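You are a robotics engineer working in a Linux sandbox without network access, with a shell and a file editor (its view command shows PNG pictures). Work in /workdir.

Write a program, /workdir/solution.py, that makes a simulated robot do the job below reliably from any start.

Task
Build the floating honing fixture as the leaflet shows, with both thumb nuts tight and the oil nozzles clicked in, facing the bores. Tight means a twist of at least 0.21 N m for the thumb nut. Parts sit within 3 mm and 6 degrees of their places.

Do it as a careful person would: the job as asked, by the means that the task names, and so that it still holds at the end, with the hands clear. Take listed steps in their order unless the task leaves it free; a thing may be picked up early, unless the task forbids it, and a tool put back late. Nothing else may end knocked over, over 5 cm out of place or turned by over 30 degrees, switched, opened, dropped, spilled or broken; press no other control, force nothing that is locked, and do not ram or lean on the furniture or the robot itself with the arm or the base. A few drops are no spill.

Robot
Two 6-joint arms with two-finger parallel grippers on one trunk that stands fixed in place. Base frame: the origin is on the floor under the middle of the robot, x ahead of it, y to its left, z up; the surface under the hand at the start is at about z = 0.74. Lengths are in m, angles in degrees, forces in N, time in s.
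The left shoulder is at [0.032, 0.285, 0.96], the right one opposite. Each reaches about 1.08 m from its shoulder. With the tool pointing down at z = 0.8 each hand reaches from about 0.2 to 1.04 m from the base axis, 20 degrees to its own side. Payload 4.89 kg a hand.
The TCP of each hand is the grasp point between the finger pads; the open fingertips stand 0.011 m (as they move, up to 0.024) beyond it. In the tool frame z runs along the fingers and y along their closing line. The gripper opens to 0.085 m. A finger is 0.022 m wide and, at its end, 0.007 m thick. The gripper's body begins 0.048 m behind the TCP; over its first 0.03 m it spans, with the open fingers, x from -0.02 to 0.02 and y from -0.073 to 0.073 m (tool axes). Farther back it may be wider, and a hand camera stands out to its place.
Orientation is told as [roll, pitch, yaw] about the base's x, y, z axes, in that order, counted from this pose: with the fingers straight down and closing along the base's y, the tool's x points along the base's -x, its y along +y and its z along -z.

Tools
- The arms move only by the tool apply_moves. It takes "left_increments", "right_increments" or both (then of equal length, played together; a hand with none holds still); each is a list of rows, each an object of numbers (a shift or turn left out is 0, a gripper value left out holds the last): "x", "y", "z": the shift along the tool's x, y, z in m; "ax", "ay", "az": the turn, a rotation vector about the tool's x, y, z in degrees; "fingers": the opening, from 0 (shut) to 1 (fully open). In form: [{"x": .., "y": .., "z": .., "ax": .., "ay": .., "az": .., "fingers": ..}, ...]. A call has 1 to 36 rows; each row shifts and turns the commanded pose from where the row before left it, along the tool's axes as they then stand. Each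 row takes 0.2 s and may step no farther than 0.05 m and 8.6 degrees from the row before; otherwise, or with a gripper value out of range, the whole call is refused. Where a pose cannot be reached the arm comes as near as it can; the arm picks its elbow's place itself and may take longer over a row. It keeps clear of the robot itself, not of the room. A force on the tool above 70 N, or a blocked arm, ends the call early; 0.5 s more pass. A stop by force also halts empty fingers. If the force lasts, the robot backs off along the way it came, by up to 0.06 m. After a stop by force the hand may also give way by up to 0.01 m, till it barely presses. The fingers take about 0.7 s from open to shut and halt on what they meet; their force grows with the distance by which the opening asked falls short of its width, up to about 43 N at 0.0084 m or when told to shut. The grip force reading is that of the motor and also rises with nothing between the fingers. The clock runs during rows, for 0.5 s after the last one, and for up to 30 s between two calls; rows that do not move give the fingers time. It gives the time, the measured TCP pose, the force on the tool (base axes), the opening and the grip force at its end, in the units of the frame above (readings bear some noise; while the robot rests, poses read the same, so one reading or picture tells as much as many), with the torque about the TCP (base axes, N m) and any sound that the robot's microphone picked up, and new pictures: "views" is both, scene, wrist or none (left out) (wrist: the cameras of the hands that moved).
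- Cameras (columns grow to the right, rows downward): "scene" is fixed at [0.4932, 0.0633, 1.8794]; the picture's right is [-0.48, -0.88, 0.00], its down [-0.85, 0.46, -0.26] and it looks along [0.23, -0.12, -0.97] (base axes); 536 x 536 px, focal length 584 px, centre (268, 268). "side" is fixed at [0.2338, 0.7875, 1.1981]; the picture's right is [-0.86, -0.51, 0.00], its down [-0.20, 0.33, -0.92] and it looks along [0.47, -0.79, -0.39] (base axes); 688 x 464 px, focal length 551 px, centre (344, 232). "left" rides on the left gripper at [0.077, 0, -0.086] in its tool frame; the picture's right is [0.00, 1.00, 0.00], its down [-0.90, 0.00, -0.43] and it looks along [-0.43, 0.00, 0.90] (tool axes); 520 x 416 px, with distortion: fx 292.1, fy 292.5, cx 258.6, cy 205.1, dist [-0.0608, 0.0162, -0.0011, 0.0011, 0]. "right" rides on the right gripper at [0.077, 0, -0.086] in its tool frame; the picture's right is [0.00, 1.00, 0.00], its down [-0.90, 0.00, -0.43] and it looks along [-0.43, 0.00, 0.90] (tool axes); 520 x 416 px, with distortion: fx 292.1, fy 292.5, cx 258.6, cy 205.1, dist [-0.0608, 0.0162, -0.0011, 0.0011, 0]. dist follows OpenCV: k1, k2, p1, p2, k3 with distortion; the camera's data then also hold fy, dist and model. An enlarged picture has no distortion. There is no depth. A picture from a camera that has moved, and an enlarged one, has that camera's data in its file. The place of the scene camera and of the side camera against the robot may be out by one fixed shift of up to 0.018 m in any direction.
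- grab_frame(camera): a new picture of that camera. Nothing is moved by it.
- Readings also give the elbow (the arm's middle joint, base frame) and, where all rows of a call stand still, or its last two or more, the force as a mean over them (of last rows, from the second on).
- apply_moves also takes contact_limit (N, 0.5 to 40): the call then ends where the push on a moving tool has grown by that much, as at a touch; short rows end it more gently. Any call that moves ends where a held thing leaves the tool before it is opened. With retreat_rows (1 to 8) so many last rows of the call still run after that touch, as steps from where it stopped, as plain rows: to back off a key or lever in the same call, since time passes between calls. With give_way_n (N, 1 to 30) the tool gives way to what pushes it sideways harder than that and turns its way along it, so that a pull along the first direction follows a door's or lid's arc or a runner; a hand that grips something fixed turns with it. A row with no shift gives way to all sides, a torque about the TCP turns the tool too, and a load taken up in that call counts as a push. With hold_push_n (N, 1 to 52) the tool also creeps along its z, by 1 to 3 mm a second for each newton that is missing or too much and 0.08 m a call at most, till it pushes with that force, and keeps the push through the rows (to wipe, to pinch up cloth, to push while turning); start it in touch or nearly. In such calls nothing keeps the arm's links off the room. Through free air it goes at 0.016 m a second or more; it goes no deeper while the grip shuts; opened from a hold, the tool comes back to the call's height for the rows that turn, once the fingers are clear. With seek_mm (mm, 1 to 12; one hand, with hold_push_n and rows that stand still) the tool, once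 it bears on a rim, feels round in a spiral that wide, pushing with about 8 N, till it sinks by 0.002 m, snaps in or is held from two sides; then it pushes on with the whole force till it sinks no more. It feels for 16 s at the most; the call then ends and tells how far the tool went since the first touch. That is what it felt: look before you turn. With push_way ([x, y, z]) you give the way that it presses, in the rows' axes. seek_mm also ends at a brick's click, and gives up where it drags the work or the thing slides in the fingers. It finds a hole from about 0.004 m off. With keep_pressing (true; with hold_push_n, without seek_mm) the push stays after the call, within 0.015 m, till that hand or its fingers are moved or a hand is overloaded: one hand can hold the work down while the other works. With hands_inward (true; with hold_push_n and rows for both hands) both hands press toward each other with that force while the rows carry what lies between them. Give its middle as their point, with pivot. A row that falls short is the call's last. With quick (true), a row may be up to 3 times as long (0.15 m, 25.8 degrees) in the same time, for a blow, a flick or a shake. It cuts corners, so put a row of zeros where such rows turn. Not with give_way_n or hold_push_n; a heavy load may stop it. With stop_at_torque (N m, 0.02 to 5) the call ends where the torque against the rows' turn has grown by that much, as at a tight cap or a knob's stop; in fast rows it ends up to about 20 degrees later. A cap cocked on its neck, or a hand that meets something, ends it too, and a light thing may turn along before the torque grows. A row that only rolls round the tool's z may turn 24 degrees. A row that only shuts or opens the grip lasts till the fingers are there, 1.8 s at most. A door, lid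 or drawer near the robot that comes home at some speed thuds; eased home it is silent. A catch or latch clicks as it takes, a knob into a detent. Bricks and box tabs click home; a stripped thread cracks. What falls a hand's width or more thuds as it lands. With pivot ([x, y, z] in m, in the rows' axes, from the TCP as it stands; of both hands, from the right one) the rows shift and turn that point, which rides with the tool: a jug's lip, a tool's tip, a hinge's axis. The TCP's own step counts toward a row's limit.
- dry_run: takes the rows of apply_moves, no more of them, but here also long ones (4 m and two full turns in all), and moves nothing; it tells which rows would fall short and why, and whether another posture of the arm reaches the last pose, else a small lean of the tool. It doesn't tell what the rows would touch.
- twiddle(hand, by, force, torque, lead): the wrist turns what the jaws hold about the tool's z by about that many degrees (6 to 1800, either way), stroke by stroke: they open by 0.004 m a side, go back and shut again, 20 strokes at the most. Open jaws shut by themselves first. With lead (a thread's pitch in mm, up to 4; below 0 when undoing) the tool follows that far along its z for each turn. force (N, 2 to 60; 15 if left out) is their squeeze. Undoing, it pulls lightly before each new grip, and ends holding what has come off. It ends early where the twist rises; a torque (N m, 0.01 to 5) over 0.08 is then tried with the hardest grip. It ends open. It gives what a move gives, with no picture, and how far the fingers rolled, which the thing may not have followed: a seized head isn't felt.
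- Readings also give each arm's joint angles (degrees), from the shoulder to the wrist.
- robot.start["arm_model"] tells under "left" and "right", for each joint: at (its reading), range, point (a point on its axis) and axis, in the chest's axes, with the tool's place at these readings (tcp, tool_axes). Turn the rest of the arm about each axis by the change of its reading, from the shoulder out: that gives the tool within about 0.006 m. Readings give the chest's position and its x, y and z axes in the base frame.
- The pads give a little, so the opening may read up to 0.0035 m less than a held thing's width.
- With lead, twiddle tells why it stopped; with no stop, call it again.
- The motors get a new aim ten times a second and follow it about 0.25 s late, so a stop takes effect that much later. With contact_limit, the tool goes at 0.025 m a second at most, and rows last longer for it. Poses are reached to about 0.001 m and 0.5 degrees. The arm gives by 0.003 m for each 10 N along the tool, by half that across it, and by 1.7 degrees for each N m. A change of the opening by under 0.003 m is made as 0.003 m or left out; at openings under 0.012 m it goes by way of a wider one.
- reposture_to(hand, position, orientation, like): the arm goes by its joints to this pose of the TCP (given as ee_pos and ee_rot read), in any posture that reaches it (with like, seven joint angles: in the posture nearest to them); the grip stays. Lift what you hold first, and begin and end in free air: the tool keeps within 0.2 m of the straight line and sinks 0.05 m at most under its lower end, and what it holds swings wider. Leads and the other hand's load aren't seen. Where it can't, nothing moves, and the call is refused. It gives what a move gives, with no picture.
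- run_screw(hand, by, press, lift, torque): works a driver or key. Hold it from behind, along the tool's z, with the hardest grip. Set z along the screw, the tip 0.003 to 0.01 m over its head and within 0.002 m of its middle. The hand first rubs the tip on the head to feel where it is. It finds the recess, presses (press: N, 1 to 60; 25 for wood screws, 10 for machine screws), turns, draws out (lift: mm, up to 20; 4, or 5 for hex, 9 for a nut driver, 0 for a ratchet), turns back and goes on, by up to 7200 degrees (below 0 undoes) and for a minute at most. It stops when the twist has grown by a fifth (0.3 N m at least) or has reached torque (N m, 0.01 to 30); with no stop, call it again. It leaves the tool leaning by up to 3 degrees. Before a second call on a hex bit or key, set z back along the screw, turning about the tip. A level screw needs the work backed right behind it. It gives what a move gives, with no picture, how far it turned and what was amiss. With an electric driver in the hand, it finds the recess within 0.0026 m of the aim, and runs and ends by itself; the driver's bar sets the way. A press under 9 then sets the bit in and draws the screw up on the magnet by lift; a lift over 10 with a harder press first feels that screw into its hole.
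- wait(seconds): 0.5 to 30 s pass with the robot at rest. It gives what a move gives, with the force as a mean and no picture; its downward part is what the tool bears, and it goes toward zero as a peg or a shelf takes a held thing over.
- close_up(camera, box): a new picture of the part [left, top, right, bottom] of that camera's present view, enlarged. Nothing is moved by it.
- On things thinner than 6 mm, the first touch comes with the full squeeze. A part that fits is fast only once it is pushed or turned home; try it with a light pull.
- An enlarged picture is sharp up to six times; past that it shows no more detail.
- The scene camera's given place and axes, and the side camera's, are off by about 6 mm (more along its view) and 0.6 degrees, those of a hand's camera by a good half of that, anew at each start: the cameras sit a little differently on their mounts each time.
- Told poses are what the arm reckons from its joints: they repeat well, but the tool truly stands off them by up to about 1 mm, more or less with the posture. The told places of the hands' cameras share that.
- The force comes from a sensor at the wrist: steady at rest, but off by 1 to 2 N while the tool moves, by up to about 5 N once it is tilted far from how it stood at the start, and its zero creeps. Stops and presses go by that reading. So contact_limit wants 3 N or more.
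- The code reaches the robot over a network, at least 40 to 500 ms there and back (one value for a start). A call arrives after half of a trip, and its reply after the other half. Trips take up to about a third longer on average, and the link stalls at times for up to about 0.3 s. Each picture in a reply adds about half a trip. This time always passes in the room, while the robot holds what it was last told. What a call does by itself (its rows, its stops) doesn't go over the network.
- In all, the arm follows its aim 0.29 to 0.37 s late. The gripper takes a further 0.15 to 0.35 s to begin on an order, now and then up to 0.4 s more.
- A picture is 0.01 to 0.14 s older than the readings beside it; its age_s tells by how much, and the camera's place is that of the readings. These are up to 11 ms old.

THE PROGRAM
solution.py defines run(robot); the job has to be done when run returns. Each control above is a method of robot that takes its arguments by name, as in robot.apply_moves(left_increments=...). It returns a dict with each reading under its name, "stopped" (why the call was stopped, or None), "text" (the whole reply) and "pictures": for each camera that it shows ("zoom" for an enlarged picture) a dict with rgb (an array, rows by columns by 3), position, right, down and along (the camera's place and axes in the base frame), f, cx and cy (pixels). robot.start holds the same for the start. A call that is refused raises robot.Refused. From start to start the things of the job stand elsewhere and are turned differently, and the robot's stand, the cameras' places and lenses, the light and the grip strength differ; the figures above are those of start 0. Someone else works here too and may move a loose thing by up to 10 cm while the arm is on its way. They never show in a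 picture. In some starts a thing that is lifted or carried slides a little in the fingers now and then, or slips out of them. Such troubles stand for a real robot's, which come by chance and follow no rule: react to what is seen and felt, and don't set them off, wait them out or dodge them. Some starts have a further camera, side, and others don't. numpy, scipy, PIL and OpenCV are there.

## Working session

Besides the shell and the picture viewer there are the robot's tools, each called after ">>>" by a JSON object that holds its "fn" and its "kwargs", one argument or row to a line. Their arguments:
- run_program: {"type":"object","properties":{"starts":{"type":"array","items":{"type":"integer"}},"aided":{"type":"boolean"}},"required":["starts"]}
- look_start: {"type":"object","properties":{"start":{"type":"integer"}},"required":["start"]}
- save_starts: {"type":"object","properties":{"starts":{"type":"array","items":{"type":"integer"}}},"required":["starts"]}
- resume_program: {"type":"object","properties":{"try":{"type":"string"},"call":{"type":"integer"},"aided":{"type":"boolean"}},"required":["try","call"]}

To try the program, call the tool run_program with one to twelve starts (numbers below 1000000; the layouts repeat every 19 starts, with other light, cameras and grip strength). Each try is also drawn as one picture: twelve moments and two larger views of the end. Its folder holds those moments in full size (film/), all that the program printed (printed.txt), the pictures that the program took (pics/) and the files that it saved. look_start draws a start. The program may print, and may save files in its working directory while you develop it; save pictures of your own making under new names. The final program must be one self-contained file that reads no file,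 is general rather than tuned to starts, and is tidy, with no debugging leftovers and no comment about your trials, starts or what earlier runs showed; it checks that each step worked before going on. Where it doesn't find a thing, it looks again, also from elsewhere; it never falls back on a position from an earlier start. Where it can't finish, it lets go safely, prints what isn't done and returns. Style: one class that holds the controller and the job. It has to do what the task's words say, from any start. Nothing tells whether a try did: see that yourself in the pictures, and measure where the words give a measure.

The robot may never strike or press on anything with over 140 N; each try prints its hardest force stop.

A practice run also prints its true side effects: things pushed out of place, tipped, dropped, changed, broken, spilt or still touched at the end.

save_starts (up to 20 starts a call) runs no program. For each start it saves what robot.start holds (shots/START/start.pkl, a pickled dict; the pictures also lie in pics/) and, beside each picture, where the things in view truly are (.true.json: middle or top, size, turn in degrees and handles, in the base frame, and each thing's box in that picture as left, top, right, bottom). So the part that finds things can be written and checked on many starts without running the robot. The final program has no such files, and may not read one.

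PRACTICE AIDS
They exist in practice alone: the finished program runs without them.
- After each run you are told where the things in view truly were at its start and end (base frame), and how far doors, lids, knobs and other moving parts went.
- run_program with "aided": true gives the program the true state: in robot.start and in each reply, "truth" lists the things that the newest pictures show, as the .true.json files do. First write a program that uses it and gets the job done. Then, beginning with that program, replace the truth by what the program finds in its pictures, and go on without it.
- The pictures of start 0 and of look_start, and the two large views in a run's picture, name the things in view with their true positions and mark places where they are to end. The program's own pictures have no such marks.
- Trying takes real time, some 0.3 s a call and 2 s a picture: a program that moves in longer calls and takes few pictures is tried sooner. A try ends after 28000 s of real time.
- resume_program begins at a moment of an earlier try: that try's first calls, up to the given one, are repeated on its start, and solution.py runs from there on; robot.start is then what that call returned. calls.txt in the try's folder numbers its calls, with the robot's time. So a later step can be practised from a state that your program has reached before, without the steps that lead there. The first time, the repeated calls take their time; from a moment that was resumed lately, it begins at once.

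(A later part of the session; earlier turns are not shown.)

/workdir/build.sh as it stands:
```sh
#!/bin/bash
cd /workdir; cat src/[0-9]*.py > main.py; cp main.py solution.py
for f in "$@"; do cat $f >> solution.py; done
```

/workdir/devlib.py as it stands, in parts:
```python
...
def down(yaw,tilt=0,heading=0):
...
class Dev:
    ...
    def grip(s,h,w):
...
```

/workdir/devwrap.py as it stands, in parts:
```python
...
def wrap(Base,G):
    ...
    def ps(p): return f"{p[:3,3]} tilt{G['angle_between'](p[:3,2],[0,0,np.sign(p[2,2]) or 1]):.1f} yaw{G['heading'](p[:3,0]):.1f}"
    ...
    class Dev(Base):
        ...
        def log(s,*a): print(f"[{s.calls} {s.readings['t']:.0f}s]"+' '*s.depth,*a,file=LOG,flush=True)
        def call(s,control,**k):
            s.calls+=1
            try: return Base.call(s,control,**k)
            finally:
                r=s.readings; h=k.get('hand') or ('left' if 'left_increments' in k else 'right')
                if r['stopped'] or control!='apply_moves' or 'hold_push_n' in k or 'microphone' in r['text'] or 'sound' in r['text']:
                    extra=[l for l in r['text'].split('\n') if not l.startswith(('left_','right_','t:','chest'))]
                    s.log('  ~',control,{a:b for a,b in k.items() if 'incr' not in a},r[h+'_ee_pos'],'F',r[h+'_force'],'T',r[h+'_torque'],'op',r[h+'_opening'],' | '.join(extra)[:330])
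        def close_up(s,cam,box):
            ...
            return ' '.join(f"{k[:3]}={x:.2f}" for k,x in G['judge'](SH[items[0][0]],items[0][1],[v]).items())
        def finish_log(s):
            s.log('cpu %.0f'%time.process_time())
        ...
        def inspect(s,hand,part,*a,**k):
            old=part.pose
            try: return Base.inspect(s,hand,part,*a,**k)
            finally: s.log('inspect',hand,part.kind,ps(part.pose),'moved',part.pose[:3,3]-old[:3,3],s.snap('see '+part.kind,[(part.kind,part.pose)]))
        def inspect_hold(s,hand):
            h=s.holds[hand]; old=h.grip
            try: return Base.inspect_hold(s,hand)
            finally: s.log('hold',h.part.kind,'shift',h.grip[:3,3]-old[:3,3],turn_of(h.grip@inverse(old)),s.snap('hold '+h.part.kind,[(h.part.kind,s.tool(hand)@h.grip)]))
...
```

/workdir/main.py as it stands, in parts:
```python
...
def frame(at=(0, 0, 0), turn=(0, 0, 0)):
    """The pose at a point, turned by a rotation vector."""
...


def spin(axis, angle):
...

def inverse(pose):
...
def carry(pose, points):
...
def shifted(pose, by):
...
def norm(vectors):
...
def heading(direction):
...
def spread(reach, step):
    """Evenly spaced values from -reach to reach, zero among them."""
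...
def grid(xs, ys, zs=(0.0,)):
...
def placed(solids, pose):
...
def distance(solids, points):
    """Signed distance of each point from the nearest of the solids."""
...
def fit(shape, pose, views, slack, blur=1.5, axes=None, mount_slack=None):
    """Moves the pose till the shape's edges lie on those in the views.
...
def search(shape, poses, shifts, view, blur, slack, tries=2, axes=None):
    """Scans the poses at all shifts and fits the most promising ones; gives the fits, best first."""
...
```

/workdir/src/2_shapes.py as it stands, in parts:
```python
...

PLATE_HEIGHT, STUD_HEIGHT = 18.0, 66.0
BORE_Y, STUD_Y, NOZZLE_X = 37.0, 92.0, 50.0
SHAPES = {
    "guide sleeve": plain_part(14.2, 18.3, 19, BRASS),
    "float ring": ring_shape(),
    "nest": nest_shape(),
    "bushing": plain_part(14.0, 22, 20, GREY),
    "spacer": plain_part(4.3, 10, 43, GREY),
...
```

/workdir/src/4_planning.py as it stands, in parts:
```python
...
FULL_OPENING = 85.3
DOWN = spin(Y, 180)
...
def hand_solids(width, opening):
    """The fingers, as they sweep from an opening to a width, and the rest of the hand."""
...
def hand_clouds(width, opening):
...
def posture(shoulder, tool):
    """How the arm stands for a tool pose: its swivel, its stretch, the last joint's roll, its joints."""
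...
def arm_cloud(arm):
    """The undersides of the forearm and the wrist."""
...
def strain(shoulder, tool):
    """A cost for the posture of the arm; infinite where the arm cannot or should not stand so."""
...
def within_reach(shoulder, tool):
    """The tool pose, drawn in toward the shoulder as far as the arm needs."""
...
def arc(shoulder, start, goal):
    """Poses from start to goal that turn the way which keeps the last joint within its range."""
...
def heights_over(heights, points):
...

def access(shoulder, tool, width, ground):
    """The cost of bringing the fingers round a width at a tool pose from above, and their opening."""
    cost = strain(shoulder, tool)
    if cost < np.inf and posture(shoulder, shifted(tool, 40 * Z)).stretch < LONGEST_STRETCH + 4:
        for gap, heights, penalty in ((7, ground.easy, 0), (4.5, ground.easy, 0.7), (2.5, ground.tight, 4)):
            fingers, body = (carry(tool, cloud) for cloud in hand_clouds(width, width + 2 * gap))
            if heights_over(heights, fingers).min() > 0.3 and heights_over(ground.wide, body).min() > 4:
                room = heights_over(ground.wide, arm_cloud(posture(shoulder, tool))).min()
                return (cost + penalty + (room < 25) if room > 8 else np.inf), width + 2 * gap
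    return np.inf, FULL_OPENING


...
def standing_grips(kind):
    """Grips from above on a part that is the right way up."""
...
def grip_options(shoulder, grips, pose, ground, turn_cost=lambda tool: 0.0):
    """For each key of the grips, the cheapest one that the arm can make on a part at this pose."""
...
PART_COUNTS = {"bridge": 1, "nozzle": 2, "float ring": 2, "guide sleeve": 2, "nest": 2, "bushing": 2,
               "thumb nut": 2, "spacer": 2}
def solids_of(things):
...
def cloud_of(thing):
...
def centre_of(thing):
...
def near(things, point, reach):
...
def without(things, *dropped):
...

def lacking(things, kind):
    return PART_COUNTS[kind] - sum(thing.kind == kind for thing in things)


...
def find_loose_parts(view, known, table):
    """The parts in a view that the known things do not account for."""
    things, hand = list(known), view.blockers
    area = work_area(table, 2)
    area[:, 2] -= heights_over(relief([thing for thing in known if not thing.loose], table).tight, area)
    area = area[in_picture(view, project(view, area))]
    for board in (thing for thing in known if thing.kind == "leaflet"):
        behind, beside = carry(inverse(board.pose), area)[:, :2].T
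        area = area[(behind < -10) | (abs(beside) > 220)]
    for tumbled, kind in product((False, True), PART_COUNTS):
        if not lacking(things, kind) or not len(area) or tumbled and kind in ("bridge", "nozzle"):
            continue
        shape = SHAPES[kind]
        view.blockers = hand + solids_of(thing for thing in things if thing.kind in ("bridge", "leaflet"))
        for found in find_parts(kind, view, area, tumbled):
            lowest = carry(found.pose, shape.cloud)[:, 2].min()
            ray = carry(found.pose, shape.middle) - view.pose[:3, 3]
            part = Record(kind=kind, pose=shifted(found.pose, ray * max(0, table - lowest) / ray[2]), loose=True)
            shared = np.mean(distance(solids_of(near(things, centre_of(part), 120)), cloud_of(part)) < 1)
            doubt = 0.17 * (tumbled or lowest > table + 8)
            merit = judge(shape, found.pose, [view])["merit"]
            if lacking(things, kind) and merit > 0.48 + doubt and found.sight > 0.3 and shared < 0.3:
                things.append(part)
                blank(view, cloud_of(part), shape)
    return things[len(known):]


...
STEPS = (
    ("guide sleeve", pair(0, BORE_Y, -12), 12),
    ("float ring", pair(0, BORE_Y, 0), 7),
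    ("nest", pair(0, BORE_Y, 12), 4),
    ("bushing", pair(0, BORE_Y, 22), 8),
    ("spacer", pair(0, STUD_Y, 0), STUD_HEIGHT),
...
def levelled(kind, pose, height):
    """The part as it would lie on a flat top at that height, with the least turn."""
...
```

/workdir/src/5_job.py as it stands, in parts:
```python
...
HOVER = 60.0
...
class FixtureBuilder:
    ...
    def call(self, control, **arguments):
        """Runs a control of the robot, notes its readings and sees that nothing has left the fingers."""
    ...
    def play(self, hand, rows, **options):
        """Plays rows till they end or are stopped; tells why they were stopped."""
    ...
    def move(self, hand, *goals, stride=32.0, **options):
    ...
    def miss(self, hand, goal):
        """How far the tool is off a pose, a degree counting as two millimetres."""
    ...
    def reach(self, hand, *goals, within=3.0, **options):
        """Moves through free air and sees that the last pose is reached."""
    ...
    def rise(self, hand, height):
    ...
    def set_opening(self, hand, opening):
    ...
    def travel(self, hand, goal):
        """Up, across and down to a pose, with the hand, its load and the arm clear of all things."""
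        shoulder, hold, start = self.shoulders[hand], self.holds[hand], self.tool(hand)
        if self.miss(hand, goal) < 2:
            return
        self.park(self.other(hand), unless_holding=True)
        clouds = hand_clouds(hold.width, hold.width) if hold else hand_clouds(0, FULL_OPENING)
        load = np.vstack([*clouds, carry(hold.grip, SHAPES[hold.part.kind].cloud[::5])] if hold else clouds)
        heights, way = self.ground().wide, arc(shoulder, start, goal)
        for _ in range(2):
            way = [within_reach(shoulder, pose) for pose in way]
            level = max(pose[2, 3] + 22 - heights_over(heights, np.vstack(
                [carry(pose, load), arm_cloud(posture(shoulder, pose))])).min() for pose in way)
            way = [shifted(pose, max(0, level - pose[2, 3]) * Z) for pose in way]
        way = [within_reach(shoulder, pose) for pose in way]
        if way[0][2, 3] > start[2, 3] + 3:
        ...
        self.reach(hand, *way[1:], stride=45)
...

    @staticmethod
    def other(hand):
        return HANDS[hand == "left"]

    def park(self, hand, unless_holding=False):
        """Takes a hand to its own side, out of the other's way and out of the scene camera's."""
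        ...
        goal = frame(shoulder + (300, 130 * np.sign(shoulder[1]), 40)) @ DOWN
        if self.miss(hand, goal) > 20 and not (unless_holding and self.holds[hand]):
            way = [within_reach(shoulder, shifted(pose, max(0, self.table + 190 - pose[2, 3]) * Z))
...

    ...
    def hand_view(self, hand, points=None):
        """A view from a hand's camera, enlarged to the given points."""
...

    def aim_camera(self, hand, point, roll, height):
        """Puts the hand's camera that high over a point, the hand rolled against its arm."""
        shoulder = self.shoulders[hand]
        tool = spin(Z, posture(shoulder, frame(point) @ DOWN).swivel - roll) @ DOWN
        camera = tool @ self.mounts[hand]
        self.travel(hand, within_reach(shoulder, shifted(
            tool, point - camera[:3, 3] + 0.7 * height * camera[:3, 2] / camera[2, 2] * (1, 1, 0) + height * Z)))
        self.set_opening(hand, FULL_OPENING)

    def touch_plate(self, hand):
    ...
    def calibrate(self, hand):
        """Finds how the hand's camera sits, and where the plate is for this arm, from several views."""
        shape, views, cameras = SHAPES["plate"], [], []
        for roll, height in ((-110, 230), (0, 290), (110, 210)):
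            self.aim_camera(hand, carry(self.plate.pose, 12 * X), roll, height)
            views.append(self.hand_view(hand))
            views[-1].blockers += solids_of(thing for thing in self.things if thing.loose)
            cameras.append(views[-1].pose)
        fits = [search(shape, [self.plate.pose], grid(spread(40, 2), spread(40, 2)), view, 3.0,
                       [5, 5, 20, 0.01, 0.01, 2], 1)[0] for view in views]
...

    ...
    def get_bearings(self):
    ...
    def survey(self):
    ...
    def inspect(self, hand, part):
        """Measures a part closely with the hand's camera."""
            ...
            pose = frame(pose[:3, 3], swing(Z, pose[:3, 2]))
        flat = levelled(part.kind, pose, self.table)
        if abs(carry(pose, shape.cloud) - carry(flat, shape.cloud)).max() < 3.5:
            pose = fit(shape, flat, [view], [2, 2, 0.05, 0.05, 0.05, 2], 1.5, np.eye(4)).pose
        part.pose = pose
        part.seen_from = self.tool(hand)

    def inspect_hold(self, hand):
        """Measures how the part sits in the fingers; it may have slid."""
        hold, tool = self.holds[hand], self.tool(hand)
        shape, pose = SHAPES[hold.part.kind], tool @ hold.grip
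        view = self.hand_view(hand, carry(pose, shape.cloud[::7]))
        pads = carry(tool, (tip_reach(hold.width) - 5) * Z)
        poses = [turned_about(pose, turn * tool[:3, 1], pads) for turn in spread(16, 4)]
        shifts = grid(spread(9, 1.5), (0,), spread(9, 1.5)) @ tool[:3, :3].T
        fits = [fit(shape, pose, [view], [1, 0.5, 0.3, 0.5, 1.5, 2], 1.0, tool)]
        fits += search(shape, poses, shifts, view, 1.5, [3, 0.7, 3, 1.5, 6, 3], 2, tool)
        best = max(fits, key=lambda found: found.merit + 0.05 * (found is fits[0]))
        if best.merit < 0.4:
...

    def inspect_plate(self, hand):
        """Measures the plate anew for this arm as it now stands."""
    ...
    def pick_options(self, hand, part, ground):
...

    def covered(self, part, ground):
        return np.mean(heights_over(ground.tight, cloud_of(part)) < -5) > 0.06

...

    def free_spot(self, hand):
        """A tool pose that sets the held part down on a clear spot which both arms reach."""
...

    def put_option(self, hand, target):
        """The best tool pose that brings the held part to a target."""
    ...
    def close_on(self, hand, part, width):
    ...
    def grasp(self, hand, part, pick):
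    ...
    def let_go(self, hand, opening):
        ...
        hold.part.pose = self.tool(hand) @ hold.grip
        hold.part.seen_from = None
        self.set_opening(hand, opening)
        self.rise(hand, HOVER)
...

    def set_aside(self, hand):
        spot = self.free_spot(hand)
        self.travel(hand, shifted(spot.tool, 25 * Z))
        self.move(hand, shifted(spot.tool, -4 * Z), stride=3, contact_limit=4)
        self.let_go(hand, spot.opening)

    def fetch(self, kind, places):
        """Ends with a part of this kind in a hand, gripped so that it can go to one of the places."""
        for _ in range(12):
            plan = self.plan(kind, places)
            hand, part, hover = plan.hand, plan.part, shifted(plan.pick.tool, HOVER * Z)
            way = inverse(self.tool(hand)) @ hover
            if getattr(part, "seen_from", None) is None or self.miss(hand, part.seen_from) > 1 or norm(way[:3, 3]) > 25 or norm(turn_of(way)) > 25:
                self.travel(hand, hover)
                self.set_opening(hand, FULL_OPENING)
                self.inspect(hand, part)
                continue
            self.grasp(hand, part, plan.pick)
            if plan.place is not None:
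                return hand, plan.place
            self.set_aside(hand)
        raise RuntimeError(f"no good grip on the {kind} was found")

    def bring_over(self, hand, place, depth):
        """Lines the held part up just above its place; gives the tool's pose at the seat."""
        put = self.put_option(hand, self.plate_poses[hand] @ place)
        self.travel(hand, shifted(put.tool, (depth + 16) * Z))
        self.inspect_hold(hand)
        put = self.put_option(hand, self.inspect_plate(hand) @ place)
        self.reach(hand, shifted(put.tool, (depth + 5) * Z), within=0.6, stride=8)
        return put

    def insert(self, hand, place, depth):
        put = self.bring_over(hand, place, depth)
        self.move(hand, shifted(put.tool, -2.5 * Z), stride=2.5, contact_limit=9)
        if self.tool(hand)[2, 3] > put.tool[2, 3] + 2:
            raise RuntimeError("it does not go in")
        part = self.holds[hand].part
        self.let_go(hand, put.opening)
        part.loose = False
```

```bash
cd /workdir && cut -c1-230 runs/005_start10/printed.txt | head -60; ls -la --time-style=full-iso runs/008_start14 | head -30; head -c 600 runs/008_start14/calls.txt
```

```text
go right [ 0.35 -0.35  1.2 ] err [ 0.1  0.7 -0.3] [ 0.  -0.2  0. ] t 2.3 F [0.1, 0.2, -0.1] op 0.0853 None
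go left [ 0.72 -0.05  1.  ] err [ 0.4 -0.3 -0.6] [0.35 0.24 0.04] t 5.0 F [0.7, -0.2, -0.1] op 0.0853 None
grip 0.085 0.0853 0.1 5.8
grip 0.05 0.0504 0.0 7.4
grip 0.0 0.0 33.5 9.3
go left [ 0.72 -0.05  1.  ] err [ 0.   0.1 -0.2] [-0.2   0.04  0.24] t 12.5 F [0.1, 0.0, 0.1] op 0.0 None
go left [0.55 0.35 0.9 ] err [0.5 0.8 0. ] [-0.1 -0.4 -0.3] t 15.8 F [0.2, 0.0, -0.2] op 0.0 None
wait 16.8 [0.5508, 0.3503, 0.8999] [0.1, -0.3, -0.3] [-0.2, -0.3, -0.2] [0.06, -0.03, 0.0] 0.0 33.6 None
wait 17.8 [0.5507, 0.3505, 0.8997] [0.1, -0.3, -0.3] [-0.1, -0.2, -0.5] [0.05, -0.01, -0.01] 0.0 32.7 None
wait 18.9 [0.5507, 0.3505, 0.8997] [0.1, -0.3, -0.3] [-0.2, -0.1, -0.2] [0.02, -0.04, -0.01] 0.0 33.6 None
zero 19.8 [0.5507, 0.3505, 0.8997] [0.1, -0.3, -0.3] [0.0, -0.5, -0.1] [0.07, -0.01, 0.0] 0.0 33.3 None
zero 20.6 [0.5507, 0.3506, 0.8997] [0.1, -0.3, -0.3] [-0.2, -0.2, -0.2] [0.03, -0.03, 0.0] 0.0 33.7 None
down80 21.7 [0.5517, 0.3503, 0.8199] [0.1, -0.3, -0.3] [0.4, 0.0, 0.0] [-0.01, 0.05, 0.01] 0.0 32.7 None
wait 22.7 [0.5516, 0.3504, 0.82] [0.1, -0.3, -0.3] [0.5, 0.1, 0.0] [-0.01, 0.06, 0.02] 0.0 33.3 None
wait 23.8 [0.5517, 0.3504, 0.82] [0.1, -0.3, -0.3] [0.3, 0.1, 0.1] [-0.03, 0.04, 0.01] 0.0 33.2 None
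x+0.3 24.6 [0.5516, 0.3504, 0.82] [0.1, -0.3, -0.3] [0.5, 0.2, 0.0] [-0.03, 0.06, 0.02] 0.0 33.3 None
x+0.3 25.5 [0.5517, 0.3504, 0.82] [0.1, -0.3, -0.3] [0.5, -0.1, -0.3] [0.0, 0.07, 0.01] 0.0 33.8 None
x+0.3 26.4 [0.5525, 0.3506, 0.82] [0.1, -0.3, -0.3] [0.3, 0.1, -0.4] [-0.03, 0.03, 0.01] 0.0 33.0 None
x+0.3 27.2 [0.5525, 0.3506, 0.82] [0.1, -0.3, -0.3] [0.3, -0.1, -0.4] [0.01, 0.02, 0.01] 0.0 33.6 None
y80 28.7 [0.5529, 0.4306, 0.82] [0.1, -0.3, -0.3] [-0.1, -0.5, -0.1] [0.07, -0.03, 0.0] 0.0 33.3 None
wait 29.8 [0.5529, 0.4305, 0.8199] [0.1, -0.3, -0.3] [-0.1, -0.4, 0.2] [0.05, -0.02, 0.01] 0.0 33.6 None
y-80 31.2 [0.5526, 0.3504, 0.82] [0.1, -0.3, -0.3] [0.0, 0.4, 0.5] [-0.08, 0.02, 0.02] 0.0 33.4 None
wait 32.3 [0.5526, 0.3506, 0.82] [0.1, -0.3, -0.3] [0.2, 0.5, 0.3] [-0.08, 0.06, 0.02] 0.0 33.6 None
az60 33.6 [0.5526, 0.3505, 0.82] [0.3, -0.1, -60.3] [0.3, -0.3, -0.1] [0.04, 0.06, 0.0] 0.0 33.3 None
wait 34.6 [0.5526, 0.3504, 0.8201] [0.4, -0.1, -60.1] [0.1, -0.1, 0.1] [0.02, 0.04, 0.0] 0.0 33.2 None
az-60 35.9 [0.5526, 0.3505, 0.82] [0.1, -0.2, 0.0] [-0.4, 0.3, 0.5] [-0.04, -0.03, 0.0] 0.0 33.7 None
wait 36.9 [0.5526, 0.3505, 0.8201] [0.1, -0.3, -0.1] [-0.4, -0.1, 0.2] [0.02, -0.04, 0.01] 0.0 33.4 None
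touch 40.2 [0.553, 0.3506, 0.7639] [0.0, -0.2, -0.1] [0.1, -0.5, 0.2] [0.02, 0.01, 0.02] 0.0 33.8 stopped in row 4 (left hand): the force on the tool changed by as much as was asked; the commanded pose now lies on the row's line, 
t: 40.2
left_ee_pos: [0.553, 0.3506, 0.7639]
left_ee_rot: [0.0, -0.2, -0.1]
left_force: [0.1, -0.5, 0.2]
left_torque: [0.02, 0.01, 0.02]
left_opening: 0.0
left_gripper_force: 33.8
left_joint angles: [-7.6, 25.3, 0.0, 124.5, 150.0, 90.0, -7.7]
left_elbow: [0.2409, 0.437, 1.344]
right_ee_pos: [0.3502, -0.3495, 1.1997]
right_ee_rot: [0.0, 0.0, 0.0]
right_force: [0.2, 0.2, 0.0]
right_torque: [-0.01, 0.01, 0.01]
right_opening: 0.0853
right_gripper_force: 0.1
right_joint angles: [-13.0, -29.4, 0.0, 102.9, 73.5, 90.0, -13.0]
right_elbow: [-0.1421, -0.3659, 1.33]
left joints allow a turn about the tool's z of: [160.0, -180.0]
chest position: [-0.0001, 0.0001, 0.96]
chest axes: [[1.0, 0.0, 0.0], [0.0, 1.0, 0.0], [0.0, 0.0, 1.0]]
stopped in row 4 (left hand): the force on the tool changed by as much as was asked; the commanded pose now lies on the row's line, as far along as the tool got
wait 41.2 [0.553, 0.3506, 0.7639] [0.1, -0.3, -0.1] [0.3, -0.3, 0.2] [0.05, 0.04, 0.02] 0.0 33.6 None
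zero 42.1 [0.553, 0.3507, 0.7639] [0.1, -0.3, -0.1] [0.2, -0.1, 0.1] [0.02, 0.02, 0.02] 0.0 33.8 None
up5 43.0 [0.5529, 0.3505, 0.7693] [0.1, -0.3, -0.1] [0.3, 0.1, -0.6] [-0.03, 0.05, -0.01] 0.0 33.4 None
touch slow 44.9 [0.5529, 0.3506, 0.764] [0.0, -0.2, -0.1] [0.1, -0.5, 0.4] [0.08, 0.03, -0.01] 0.0 32.8 stopped in row 7 (left hand): the force on the tool changed by as much as was asked; the commanded pose now lies on the row's 
up5 45.8 [0.5529, 0.3507, 0.7691] [0.1, -0.3, -0.1] [0.4, 0.0, -0.4] [-0.01, 0.08, -0.01] 0.0 33.7 None
push 48.5 [0.5528, 0.3507, 0.7637] [0.1, -0.1, -0.1] [-2.4, -0.2, 11.3] [0.03, 0.13, 0.02] 0.0 33.2 None
t: 48.5
left_ee_pos: [0.5528, 0.3507, 0.7637]
left_ee_rot: [0.1, -0.1, -0.1]
left_force: [-2.4, -0.2, 11.3]
left_mean force: [-1.74, -0.23, 8.67]
total 1940
drwxr-xr-x  4 agent agent    4096 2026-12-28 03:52:01.971478688 +0000 .
drwxr-xr-x 26 agent agent    4096 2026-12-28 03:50:11.115474012 +0000 ..
-rw-r--r--  1 agent agent    1017 1970-01-01 00:00:00.000000000 +0000 calls.txt
-rw-r--r--  1 agent agent  653698 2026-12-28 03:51:39.647081807 +0000 d0042.pkl
-rw-r--r--  1 agent agent   54860 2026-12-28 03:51:39.645588446 +0000 d0042_see_guide_sleeve.jpg
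drwxr-xr-x  2 agent agent    4096 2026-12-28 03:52:01.959478687 +0000 film
-rw-r--r--  1 agent agent 1175439 1970-01-01 00:00:00.000000000 +0000 film.png
-rw-r--r--  1 agent agent    1457 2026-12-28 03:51:55.509151473 +0000 log.txt
drwxr-xr-x  2 agent agent    4096 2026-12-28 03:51:39.513512492 +0000 pics
-rw-r--r--  1 agent agent    1611 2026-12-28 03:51:55.511478415 +0000 printed.txt
-rw-r--r--  1 agent agent   69402 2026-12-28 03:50:11.122945550 +0000 solution.py
1 1.1 s apply_moves
2 4.5 s apply_moves
3 5.5 s apply_moves
4 9.1 s apply_moves
5 9.2 s close_up
6 9.4 s close_up
7 9.6 s close_up
8 9.8 s close_up
9 9.9 s close_up
10 10.3 s close_up
11 10.5 s close_up
12 10.7 s close_up
13 10.9 s close_up
14 24.5 s apply_moves
15 24.7 s close_up
16 28.6 s apply_moves
17 28.7 s close_up
18 32.6 s apply_moves
19 32.7 s close_up
20 38.0 s apply_moves
21 40.1 s apply_moves
22 41.5 s apply_moves
23 44.5 s apply_moves
24 45.7 s apply_moves
25 48.3 s apply_moves
26 53.9 s apply_moves
27 59.9 s apply_moves
28 60.0 s close_up
29 63.9 s apply_moves
30 64.0 s close_up
```

View /workdir/runs/008_start14/film.png

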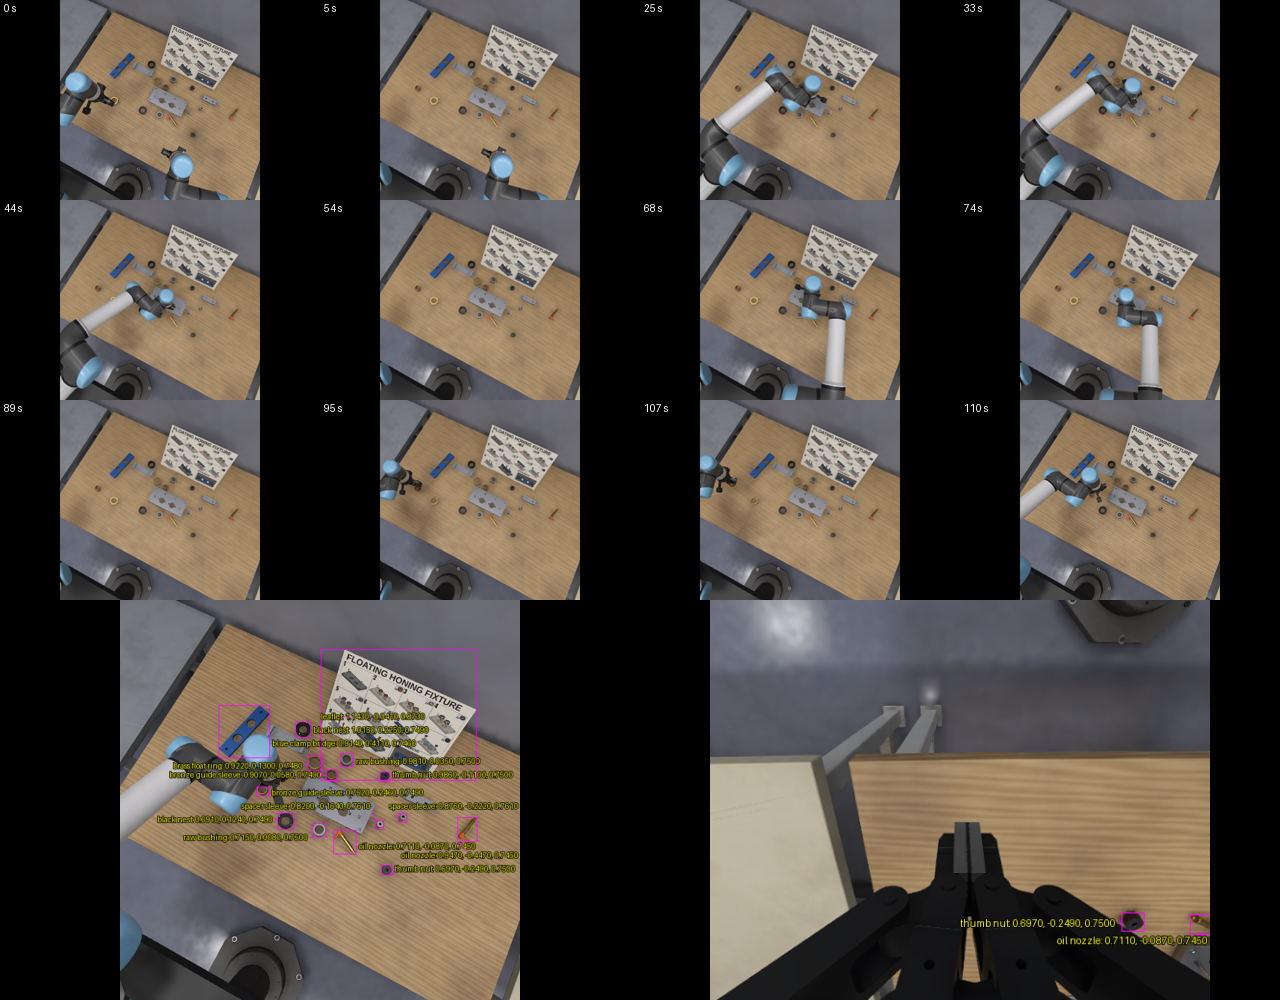

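```bash
cd /workdir && sed -i 's/PLATE_HEIGHT, STUD_HEIGHT = 18.0, 66.0/PLATE_HEIGHT, STUD_HEIGHT = 20.0, 66.0/' src/2_shapes.py && python3 - <<'EOF'
s=open('src/5_job.py').read()
# travel with an envelope
a=s.index("        heights, way = self.ground().wide"); b=s.index("    @staticmethod\n    def other")
s=s[:a]+'''        way = clear_way(shoulder, arc(shoulder, start, goal), load, self.ground().wide)
        if way[0][2, 3] > start[2, 3] + 3:
            self.reach(hand, way[0], within=6, stride=20)
        self.reach(hand, *way[1:], stride=45)
        goal = within_reach(shoulder, goal)
        if self.miss(hand, goal) > 3:
            self.reach(hand, goal, stride=20, contact_limit=12)

'''+s[b:]
s=s.replace('''    def aim_camera(self, hand, point, roll, height):
        """Puts the hand's camera that high over a point, the hand rolled against its arm."""
        shoulder = self.shoulders[hand]
        tool = spin(Z, posture(shoulder, frame(point) @ DOWN).swivel - roll) @ DOWN
        camera = tool @ self.mounts[hand]
        self.travel(hand, within_reach(shoulder, shifted(
            tool, point - camera[:3, 3] + 0.7 * height * camera[:3, 2] / camera[2, 2] * (1, 1, 0) + height * Z)))
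        self.set_opening(hand, FULL_OPENING)
''','''    def look_down_at(self, hand, point, roll, offset):
        """A view with the hand upright, rolled against its arm, and the point at that offset from it."""
        shoulder = self.shoulders[hand]
        tool = frame(point, (posture(shoulder, frame(point) @ DOWN).swivel - roll) * Z) @ DOWN
        self.travel(hand, within_reach(shoulder, tool @ frame(-np.array(offset))))
        self.set_opening(hand, FULL_OPENING)
        return self.hand_view(hand)
''')
s=s.replace('''        shape, views, cameras = SHAPES["plate"], [], []
        for roll, height in ((-110, 230), (0, 290), (110, 210)):
            self.aim_camera(hand, carry(self.plate.pose, 12 * X), roll, height)
            views.append(self.hand_view(hand))
            views[-1].blockers += solids_of(thing for thing in self.things if thing.loose)
            cameras.append(views[-1].pose)
''','''        shape, views = SHAPES["plate"], []
        for roll, offset in ((-120, (20, 0, 150)), (0, (40, 90, 210)), (0, (40, -90, 210)), (120, (10, 0, 130))):
            views.append(self.look_down_at(hand, carry(self.plate.pose, 12 * X), roll, offset))
            views[-1].blockers += solids_of(thing for thing in self.things if thing.loose)
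''')
a=s.index("    def covered(self"); b=s.index("    def free_spot")
s=s[:a]+'''    def loose(self, kind=None):
        return [thing for thing in self.things if thing.loose and kind in (None, thing.kind)]

    def plan_aside(self, part, patience=2):
        """The grip that moves a part to a free spot, or else one of the parts that are in its way."""
        others = sorted(near(without(self.loose(), part), centre_of(part), 150),
                        key=lambda other: distance(solids_of([other]), cloud_of(part)[::9]).min())
        covers = [other for other in others if lies_on(other, part)]
        ground = self.ground(part)
        plans = [Record(cost=pick.cost + 7 * (1 + part.moves), hand=hand, part=part, pick=pick, place=None)
                 for hand in HANDS if not covers for pick in self.pick_options(hand, part, ground).values()]
        for other in (covers or others[:4]) if patience else ():
            if not plans and (covers or any(self.pick_options(hand, part, self.ground(part, other)) for hand in HANDS)):
                plans = [Record(**{**vars(plan), "cost": plan.cost + 7}) for plan in self.plan_aside(other, patience - 1)]
        return sorted(plans, key=lambda plan: plan.cost)[:1]

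    def plan_direct(self, part, places):
        """The grips after which a part can go to one of the places without being set down."""
        ground, plans = self.ground(part), []
        if any(lies_on(other, part) for other in near(without(self.loose(), part), centre_of(part), 100)):
            return plans
        for hand in HANDS:
            picks = self.pick_options(hand, part, ground)
            for place in places if picks else ():
                lying = part.kind == "nozzle" and part.pose[2, 2] < 0.8
                puts = self.put_options(self.other(hand) if lying else hand, part.kind, place, ground)
                if lying:
                    keys = [key for key in picks if key[0] == "stem" and abs(key[1]) <= 20 and 30 <= key[2] <= 46]
                    meetings = [(picks[key], self.meeting(hand, inverse(picks[key].grip.pose), 14, puts)) for key in keys]
                    pairs = [(pick, meeting.cost / 2) for pick, meeting in meetings if meeting]
                else:
                    pairs = [(picks[key], puts[key].cost) for key in picks.keys() & puts.keys()]
                plans += [Record(cost=pick.cost + 2 * cost, hand=hand, part=part, pick=pick, place=place)
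                          for pick, cost in pairs]
        return plans

    def put_options(self, hand, kind, place, ground):
        grips = [grip for grip in standing_grips(kind) if kind != "thumb nut" or grip.key[0] == 0]
        return grip_options(self.shoulders[hand], grips, self.plate.pose @ place, ground)

    def plan(self, kind, places):
        """The next grip on the way to bringing a part of this kind to one of the places."""
        on_plate = [part for part in self.loose() if lies_on(part, self.plate)]
        bridges = [part for part in self.loose("bridge") if not lies_flat(part, self.table) and not part.moves]
        if any(part.kind != kind for part in on_plate):
            plans = [plan for part in on_plate if part.kind != kind for plan in self.plan_aside(part)]
        elif lacking(self.things, kind) and bridges:
            plans = self.plan_aside(bridges[0])
        else:
            parts = on_plate or self.loose(kind)
            plans = [plan for part in parts for plan in self.plan_direct(part, places)]
            ground = self.ground(*parts)
            if not plans and not any(self.put_options(hand, kind, place, ground) for hand in HANDS for place in places):
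                spot = (self.plate.pose @ places[0])[:3, 3]
                parts = sorted(without(self.loose(), *parts), key=lambda part: norm(centre_of(part) - spot))[:1]
            if min((plan.cost for plan in plans), default=np.inf) > 9:
                plans += [plan for part in parts for plan in self.plan_aside(part)]
        if not plans:
            raise RuntimeError(f"no {kind} can be gripped")
        return min(plans, key=lambda plan: plan.cost)

    def meeting(self, giver, grip, width, puts):
        """Where the giver holds out a nozzle so that the other hand can take it by one of the puts' grips."""
        taker, best = self.other(giver), None
        side = np.sign(self.shoulders[taker][1])
        for put in sorted(puts.values(), key=lambda option: option.cost):
            if best and put.cost > best.cost or not hands_clear(grip @ put.grip.pose, width, put.grip.width):
                continue
            for yaw, lean in product((0, -25, 25), (45, 30, 60)):
                pose = frame((620, 0, self.table + 130), yaw * Z) @ spin(X, -side * lean)
                pose = pose @ spin(Z, side * 90 - heading(grip[2, :3])) @ frame(-55 * Z)
                give, take = pose @ inverse(grip), pose @ put.grip.pose
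                cost = 2 * put.cost + abs(yaw) / 25 + abs(lean - 45) / 15 + sum(
                    strain(self.shoulders[hand], tool) + np.inf ** (tool[2, 2] > -0.45) - 1
                    for hand, tool in ((giver, give), (taker, take)))
                if cost < (best.cost if best else np.inf):
                    best = Record(cost=cost, tool=give, grip=put.grip)
        return best

'''+s[b:]
a=s.index("    def set_aside(self")
s=s[:a]+'''    def set_aside(self, hand):
        part, spot = self.holds[hand].part, self.free_spot(hand)
        self.travel(hand, shifted(spot.tool, 25 * Z))
        self.move(hand, shifted(spot.tool, -6 * Z), stride=3, contact_limit=4)
        self.let_go(hand, spot.opening)
        part.pose = levelled(part.kind, part.pose, self.table)
        part.moves += 1
        if part.kind == "bridge" and any(lacking(self.things, kind) for kind in PART_COUNTS):
            self.survey()

    def fetch(self, kind, places):
        """Ends with a part of this kind in a hand, gripped so that it can go to one of the places."""
        seen = None
        for _ in range(14):
            plan = self.plan(kind, places)
            hand, part, hover = plan.hand, plan.part, shifted(plan.pick.tool, HOVER * Z)
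            if seen is not part or self.miss(hand, hover) > 30:
                self.travel(hand, hover)
                self.set_opening(hand, FULL_OPENING)
                self.inspect(hand, part)
                seen = part
                continue
            self.grasp(hand, part, plan.pick)
            if plan.place is not None:
                return hand, plan.place
            self.set_aside(hand)
            seen = None
        raise RuntimeError(f"no good grip on the {kind} was found")

    def hand_over(self, giver, place):
        """Passes a nozzle, held by its stem, to the other hand, which takes it by the head."""
        taker, hold = self.other(giver), self.holds[giver]
        self.inspect_hold(giver)
        meeting = self.meeting(giver, hold.grip, hold.width, self.put_options(taker, "nozzle", place, self.ground()))
        if not meeting:
            raise RuntimeError("the nozzle cannot be passed on as it is held")
        self.travel(giver, meeting.tool)
        self.travel(taker, self.tool(giver) @ hold.grip @ meeting.grip.pose @ frame(-55 * Z))
        self.set_opening(taker, FULL_OPENING)
        self.inspect_hold(giver, taker)
        hold.part.pose = self.tool(giver) @ hold.grip
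        tool = hold.part.pose @ meeting.grip.pose
        self.set_opening(taker, 34)
        self.reach(taker, tool @ frame(-35 * Z), within=1.0, stride=10)
        self.reach(taker, tool, stride=4, contact_limit=6)
        self.close_on(taker, hold.part, meeting.grip.width)
        self.holds[giver] = None
        self.set_opening(giver, 34)
        self.reach(giver, self.tool(giver) @ frame(-80 * Z), stride=15)
        return taker

    def bring_over(self, hand, place, depth):
        """Lines the held part up just above its place; gives the tool's pose at the seat."""
        put = self.put_option(hand, self.plate_poses[hand] @ place)
        self.travel(hand, shifted(put.tool, (depth + 16) * Z))
        self.inspect_hold(hand)
        put = self.put_option(hand, self.inspect_plate(hand) @ place)
        self.reach(hand, shifted(put.tool, (depth + 5) * Z), within=0.6, stride=8)
        return put

    def insert(self, hand, place, depth):
        put, part = self.bring_over(hand, place, depth), self.holds[hand].part
        self.move(hand, shifted(put.tool, -3.5 * Z), stride=2.5, contact_limit=9)
        if part.kind == "thumb nut":
            self.play(hand, [{"az": 10.0}] * 9, hold_push_n=5)
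            self.holds[hand] = None
            for _ in range(4):
                self.call("twiddle", hand=hand, by=900, torque=0.3, lead=1.25)
            self.rise(hand, HOVER)
            part.pose = self.plate_poses[hand] @ place
        elif part.kind == "nozzle":
            for force in (15, 30, 48):
                self.play(hand, [{}] * 10, hold_push_n=force)
            self.let_go(hand, put.opening)
        elif self.tool(hand)[2, 3] > put.tool[2, 3] + 3:
            raise RuntimeError("it does not go in")
        else:
            self.let_go(hand, put.opening)
        part.loose = False
        self.inspect(hand, part)

    def recover(self):
        for hand in HANDS:
            if self.tool(hand)[2, 3] < self.table + 150:
                self.rise(hand, 40)
            if self.holds[hand]:
                self.set_aside(hand)
            self.set_opening(hand, FULL_OPENING)
        self.survey()
'''
s=s.replace('''    def inspect_hold(self, hand):
        """Measures how the part sits in the fingers; it may have slid."""''','''    def inspect_hold(self, hand, watcher=None):
        """Measures how the part sits in the fingers, as it may have slid; the other hand may watch."""''')
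s=s.replace('''        view = self.hand_view(hand, carry(pose, shape.cloud[::7]))
''','''        view = self.hand_view(watcher or hand, carry(pose, shape.cloud[::7]))
        if watcher:
            view.blockers += placed(sum(hand_solids(hold.width, hold.width), []), tool)
''')
s=s.replace('''        shifts = grid(spread(9, 1.5), (0,), spread(9, 1.5)) @ tool[:3, :3].T
        fits = [fit(shape, pose, [view], [1, 0.5, 0.3, 0.5, 1.5, 2], 1.0, tool)]
        fits += search(shape, poses, shifts, view, 1.5, [3, 0.7, 3, 1.5, 6, 3], 2, tool)
''','''        shifts = grid(spread(9, 1.5), spread(3, 1.5), spread(9, 1.5)) @ tool[:3, :3].T
        roll = 10 if hold.part.kind == "nozzle" else 1.5
        fits = [fit(shape, pose, [view], [1, 1, 0.3, roll / 3, 1.5, 2], 1.0, tool)]
        fits += search(shape, poses, shifts, view, 1.5, [3, 2, 3, roll, 6, 3], 2, tool)
''')
s=s.replace("        part.seen_from = self.tool(hand)\n","").replace("        hold.part.seen_from = None\n","")
open('src/5_job.py','w').write(s)

s=open('src/4_planning.py').read()
s=s.replace('''def access(shoulder''','''def clear_way(shoulder, way, load, heights):
    """The way, raised in gentle slopes where the load (a cloud in the tool frame) or the arm needs it."""
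    for _ in range(2):
        way = [within_reach(shoulder, pose) for pose in way]
        clouds = [np.vstack([carry(pose, load), arm_cloud(posture(shoulder, pose))]) for pose in way]
        needs = [pose[2, 3] + 22 - heights_over(heights, cloud).min() for pose, cloud in zip(way, clouds)]
        apart = abs(np.arange(len(way)) - np.arange(len(way))[:, None])
        levels = np.max(needs - 16 * np.maximum(apart - 2, 0), axis=1)
        way = [shifted(pose, max(0, level - pose[2, 3]) * Z) for pose, level in zip(way, levels)]
    return [within_reach(shoulder, pose) for pose in way]


def hands_clear(between, width, other_width):
    """Whether a second hand, at a pose in the first one's frame, can come and go along its axis."""
    solids = sum(hand_solids(width, width + 20), [])
    cloud = np.vstack(hand_clouds(other_width, other_width + 20))
    return all(distance(solids, carry(between, cloud - back * Z)).min() > 5 for back in (0, 40))


def access(shoulder''')
s=s.replace('''def lacking(''','''def lies_on(upper, lower):
    """Whether the lower thing could not be lifted without the upper one."""
    solids, cloud = solids_of([lower]), cloud_of(upper)[::3]
    cloud = cloud[distance(solids, cloud) > 1.5]
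    return sum((distance(solids, cloud - drop * Z) < -0.5).sum() for drop in (6, 12, 24, 48, 64, 80)) > 12


def lies_flat(part, table):
    return abs(cloud_of(part) - carry(levelled(part.kind, part.pose, table), SHAPES[part.kind].cloud)).max() < 3.5


def lacking(''')
s=s.replace("/ ray[2]), loose=True)","/ ray[2]), loose=True, moves=0)")
open('src/4_planning.py','w').write(s)
s=open('src/5_job.py').read()
s=s.replace('''        flat = levelled(part.kind, pose, self.table)
        if abs(carry(pose, shape.cloud) - carry(flat, shape.cloud)).max() < 3.5:
            pose = fit(shape, flat, [view], [2, 2, 0.05, 0.05, 0.05, 2], 1.5, np.eye(4)).pose
        part.pose = pose
''','''        part.pose = part.raw = pose
        if lies_flat(part, self.table):
            flat = levelled(part.kind, pose, self.table)
            part.pose = fit(shape, flat, [view], [2, 2, 0.05, 0.05, 0.05, 2], 1.5, np.eye(4)).pose
''')
s=s.replace('''        self.park(self.other(hand), unless_holding=True)
''','''        if not self.holds[self.other(hand)]:
            self.park(self.other(hand))
''').replace("def park(self, hand, unless_holding=False):","def park(self, hand):").replace(" and not (unless_holding and self.holds[hand])","")
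open('src/5_job.py','w').write(s)
s=open('devwrap.py').read()
s=s.replace("def inspect_hold(s,hand):","def inspect_hold(s,hand,*a):").replace("Base.inspect_hold(s,hand)","Base.inspect_hold(s,hand,*a)")
s=s.replace("'moved',part.pose[:3,3]-old[:3,3]","'moved',part.pose[:3,3]-old[:3,3],'raw',getattr(part,'raw',part.pose)[:3,3]-part.pose[:3,3],'' if part.loose else 'PLATE FRAME '+ps(inverse(s.plate_poses[hand])@part.pose)")
s=s.replace("or 'microphone' in r['text'] or 'sound' in r['text']","or 'heard' in r['text']").replace("('left_','right_','t:','chest')","('left_','right_','t:','chest','left joints','right joints')")
s=s.replace("' | '.join(extra)[:330]","' | '.join(extra).replace('the force on the tool changed by as much as was asked; the commanded pose now lies on the row\\'s line, as far along as the tool got','touch')[:400]")
s=s.replace('''        def finish_log(s):''','''        def checkpoint(s,**more):
            s.log('CHECKPOINT',s.calls)
            pickle.dump(dict({k:v for k,v in vars(s).items() if k not in('robot','view','last')},**more),open(f'ck{s.calls}.pkl','wb'))
        @classmethod
        def resumed(C,robot,path):
            s=C.__new__(C); vars(s).update(pickle.load(open(path,'rb'))); s.robot=robot; s.readings.update(robot.start); return s
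        def finish_log(s):''')
open('devwrap.py','w').write(s)
EOF
cat > tail_dev.py <<'EOF'

import sys,time,pickle,os,traceback; sys.path.insert(0,'/workdir')
from devwrap import wrap
def run(robot):
    Dev=wrap(FixtureBuilder,globals())
    if robot.start['t']>1: job=Dev.resumed(robot,open('/workdir/resume.txt').read().strip())
    else:
        job=Dev(robot); job.get_bearings(); job.done=[]
    try:
        fails=0
        for kind,places,depth in STEPS:
            while True:
                left=[p for i,p in enumerate(places) if (kind,i) not in job.done]
                if not left: break
                job.checkpoint()
                try:
                    hand,place=job.fetch(kind,left)
                    if kind=='nozzle' and job.holds[hand].part.pose[2,2]<0.8: hand=job.hand_over(hand,place)
                    job.insert(hand,place,depth)
                    job.done.append((kind,[p is place for p in places].index(True)))
                except RuntimeError as e:
                    job.log('!!!',e); fails+=1
                    if fails>3: return
                    job.recover()
        for h in HANDS: job.park(h)
    finally:
        job.finish_log()
EOF
./build.sh tail_dev.py && python3 -c "import solution"
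```

```text
(no output)
```

>>> {"fn": "run_program", "kwargs": {
  "starts": [14]
}}

```text
start 14: the program ran to its end; ended at 1215 s after 484 calls; force stops 0; side effects: none; picture: runs/009_start14/film.png
truly, at the start (base frame, m): bronze guide sleeve middle [0.687, 0.477, 0.749], turned -61.0 degrees; brass float ring middle [0.662, 0.331, 0.748], turned 34.0 degrees; black nest middle [0.691, 0.124, 0.749], turned 81.0 degrees; raw bushing middle [0.981, 0.035, 0.75], turned -166.0 degrees; spacer sleeve middle [0.876, -0.222, 0.761], turned -153.0 degrees; bronze guide sleeve middle [0.907, 0.058, 0.749], turned -68.0 degrees; brass float ring middle [0.922, 0.13, 0.748], turned 169.0 degrees; black nest middle [1.015, 0.225, 0.749], turned 177.0 degrees; raw bushing middle [0.715, 0.008, 0.75], turned 66.0 degrees; spacer sleeve middle [0.82, -0.164, 0.761], turned -159.0 degrees; blue clamp bridge middle [0.914, 0.411, 0.746], turned -13.0 degrees; thumb nut middle [0.986, -0.11, 0.75], turned -121.0 degrees; oil nozzle middle [0.711, -0.087, 0.745], turned 156.0 degrees; thumb nut middle [0.697, -0.249, 0.75], turned 152.0 degrees; oil nozzle middle [0.947, -0.447, 0.745], turned -100.0 degrees
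truly, at the end (base frame, m): bronze guide sleeve middle [0.81, 0.037, 0.757], turned -16.0 degrees; brass float ring middle [0.81, 0.036, 0.768], turned 90.0 degrees; black nest middle [0.81, 0.036, 0.781], turned -180.0 degrees; raw bushing middle [0.81, -0.037, 0.792], turned 134.0 degrees; spacer sleeve middle [0.811, -0.092, 0.781], turned 133.0 degrees; bronze guide sleeve middle [0.81, -0.037, 0.757], turned -98.0 degrees; brass float ring middle [0.81, -0.037, 0.768], turned 90.0 degrees; black nest middle [0.81, -0.037, 0.781], turned -180.0 degrees; raw bushing middle [0.81, 0.037, 0.792], turned 66.0 degrees; spacer sleeve middle [0.81, 0.093, 0.781], turned 64.0 degrees; blue clamp bridge middle [0.81, 0.001, 0.809], turned -90.0 degrees; thumb nut middle [0.81, 0.092, 0.825], turned -127.0 degrees; oil nozzle middle [0.711, -0.087, 0.745], turned 156.0 degrees; thumb nut middle [0.81, -0.092, 0.825], turned 144.0 degrees; oil nozzle middle [0.848, 0.035, 0.796], turned -79.0 degrees; leaflet middle [1.143, -0.041, 0.873], turned -91.0 degrees
```

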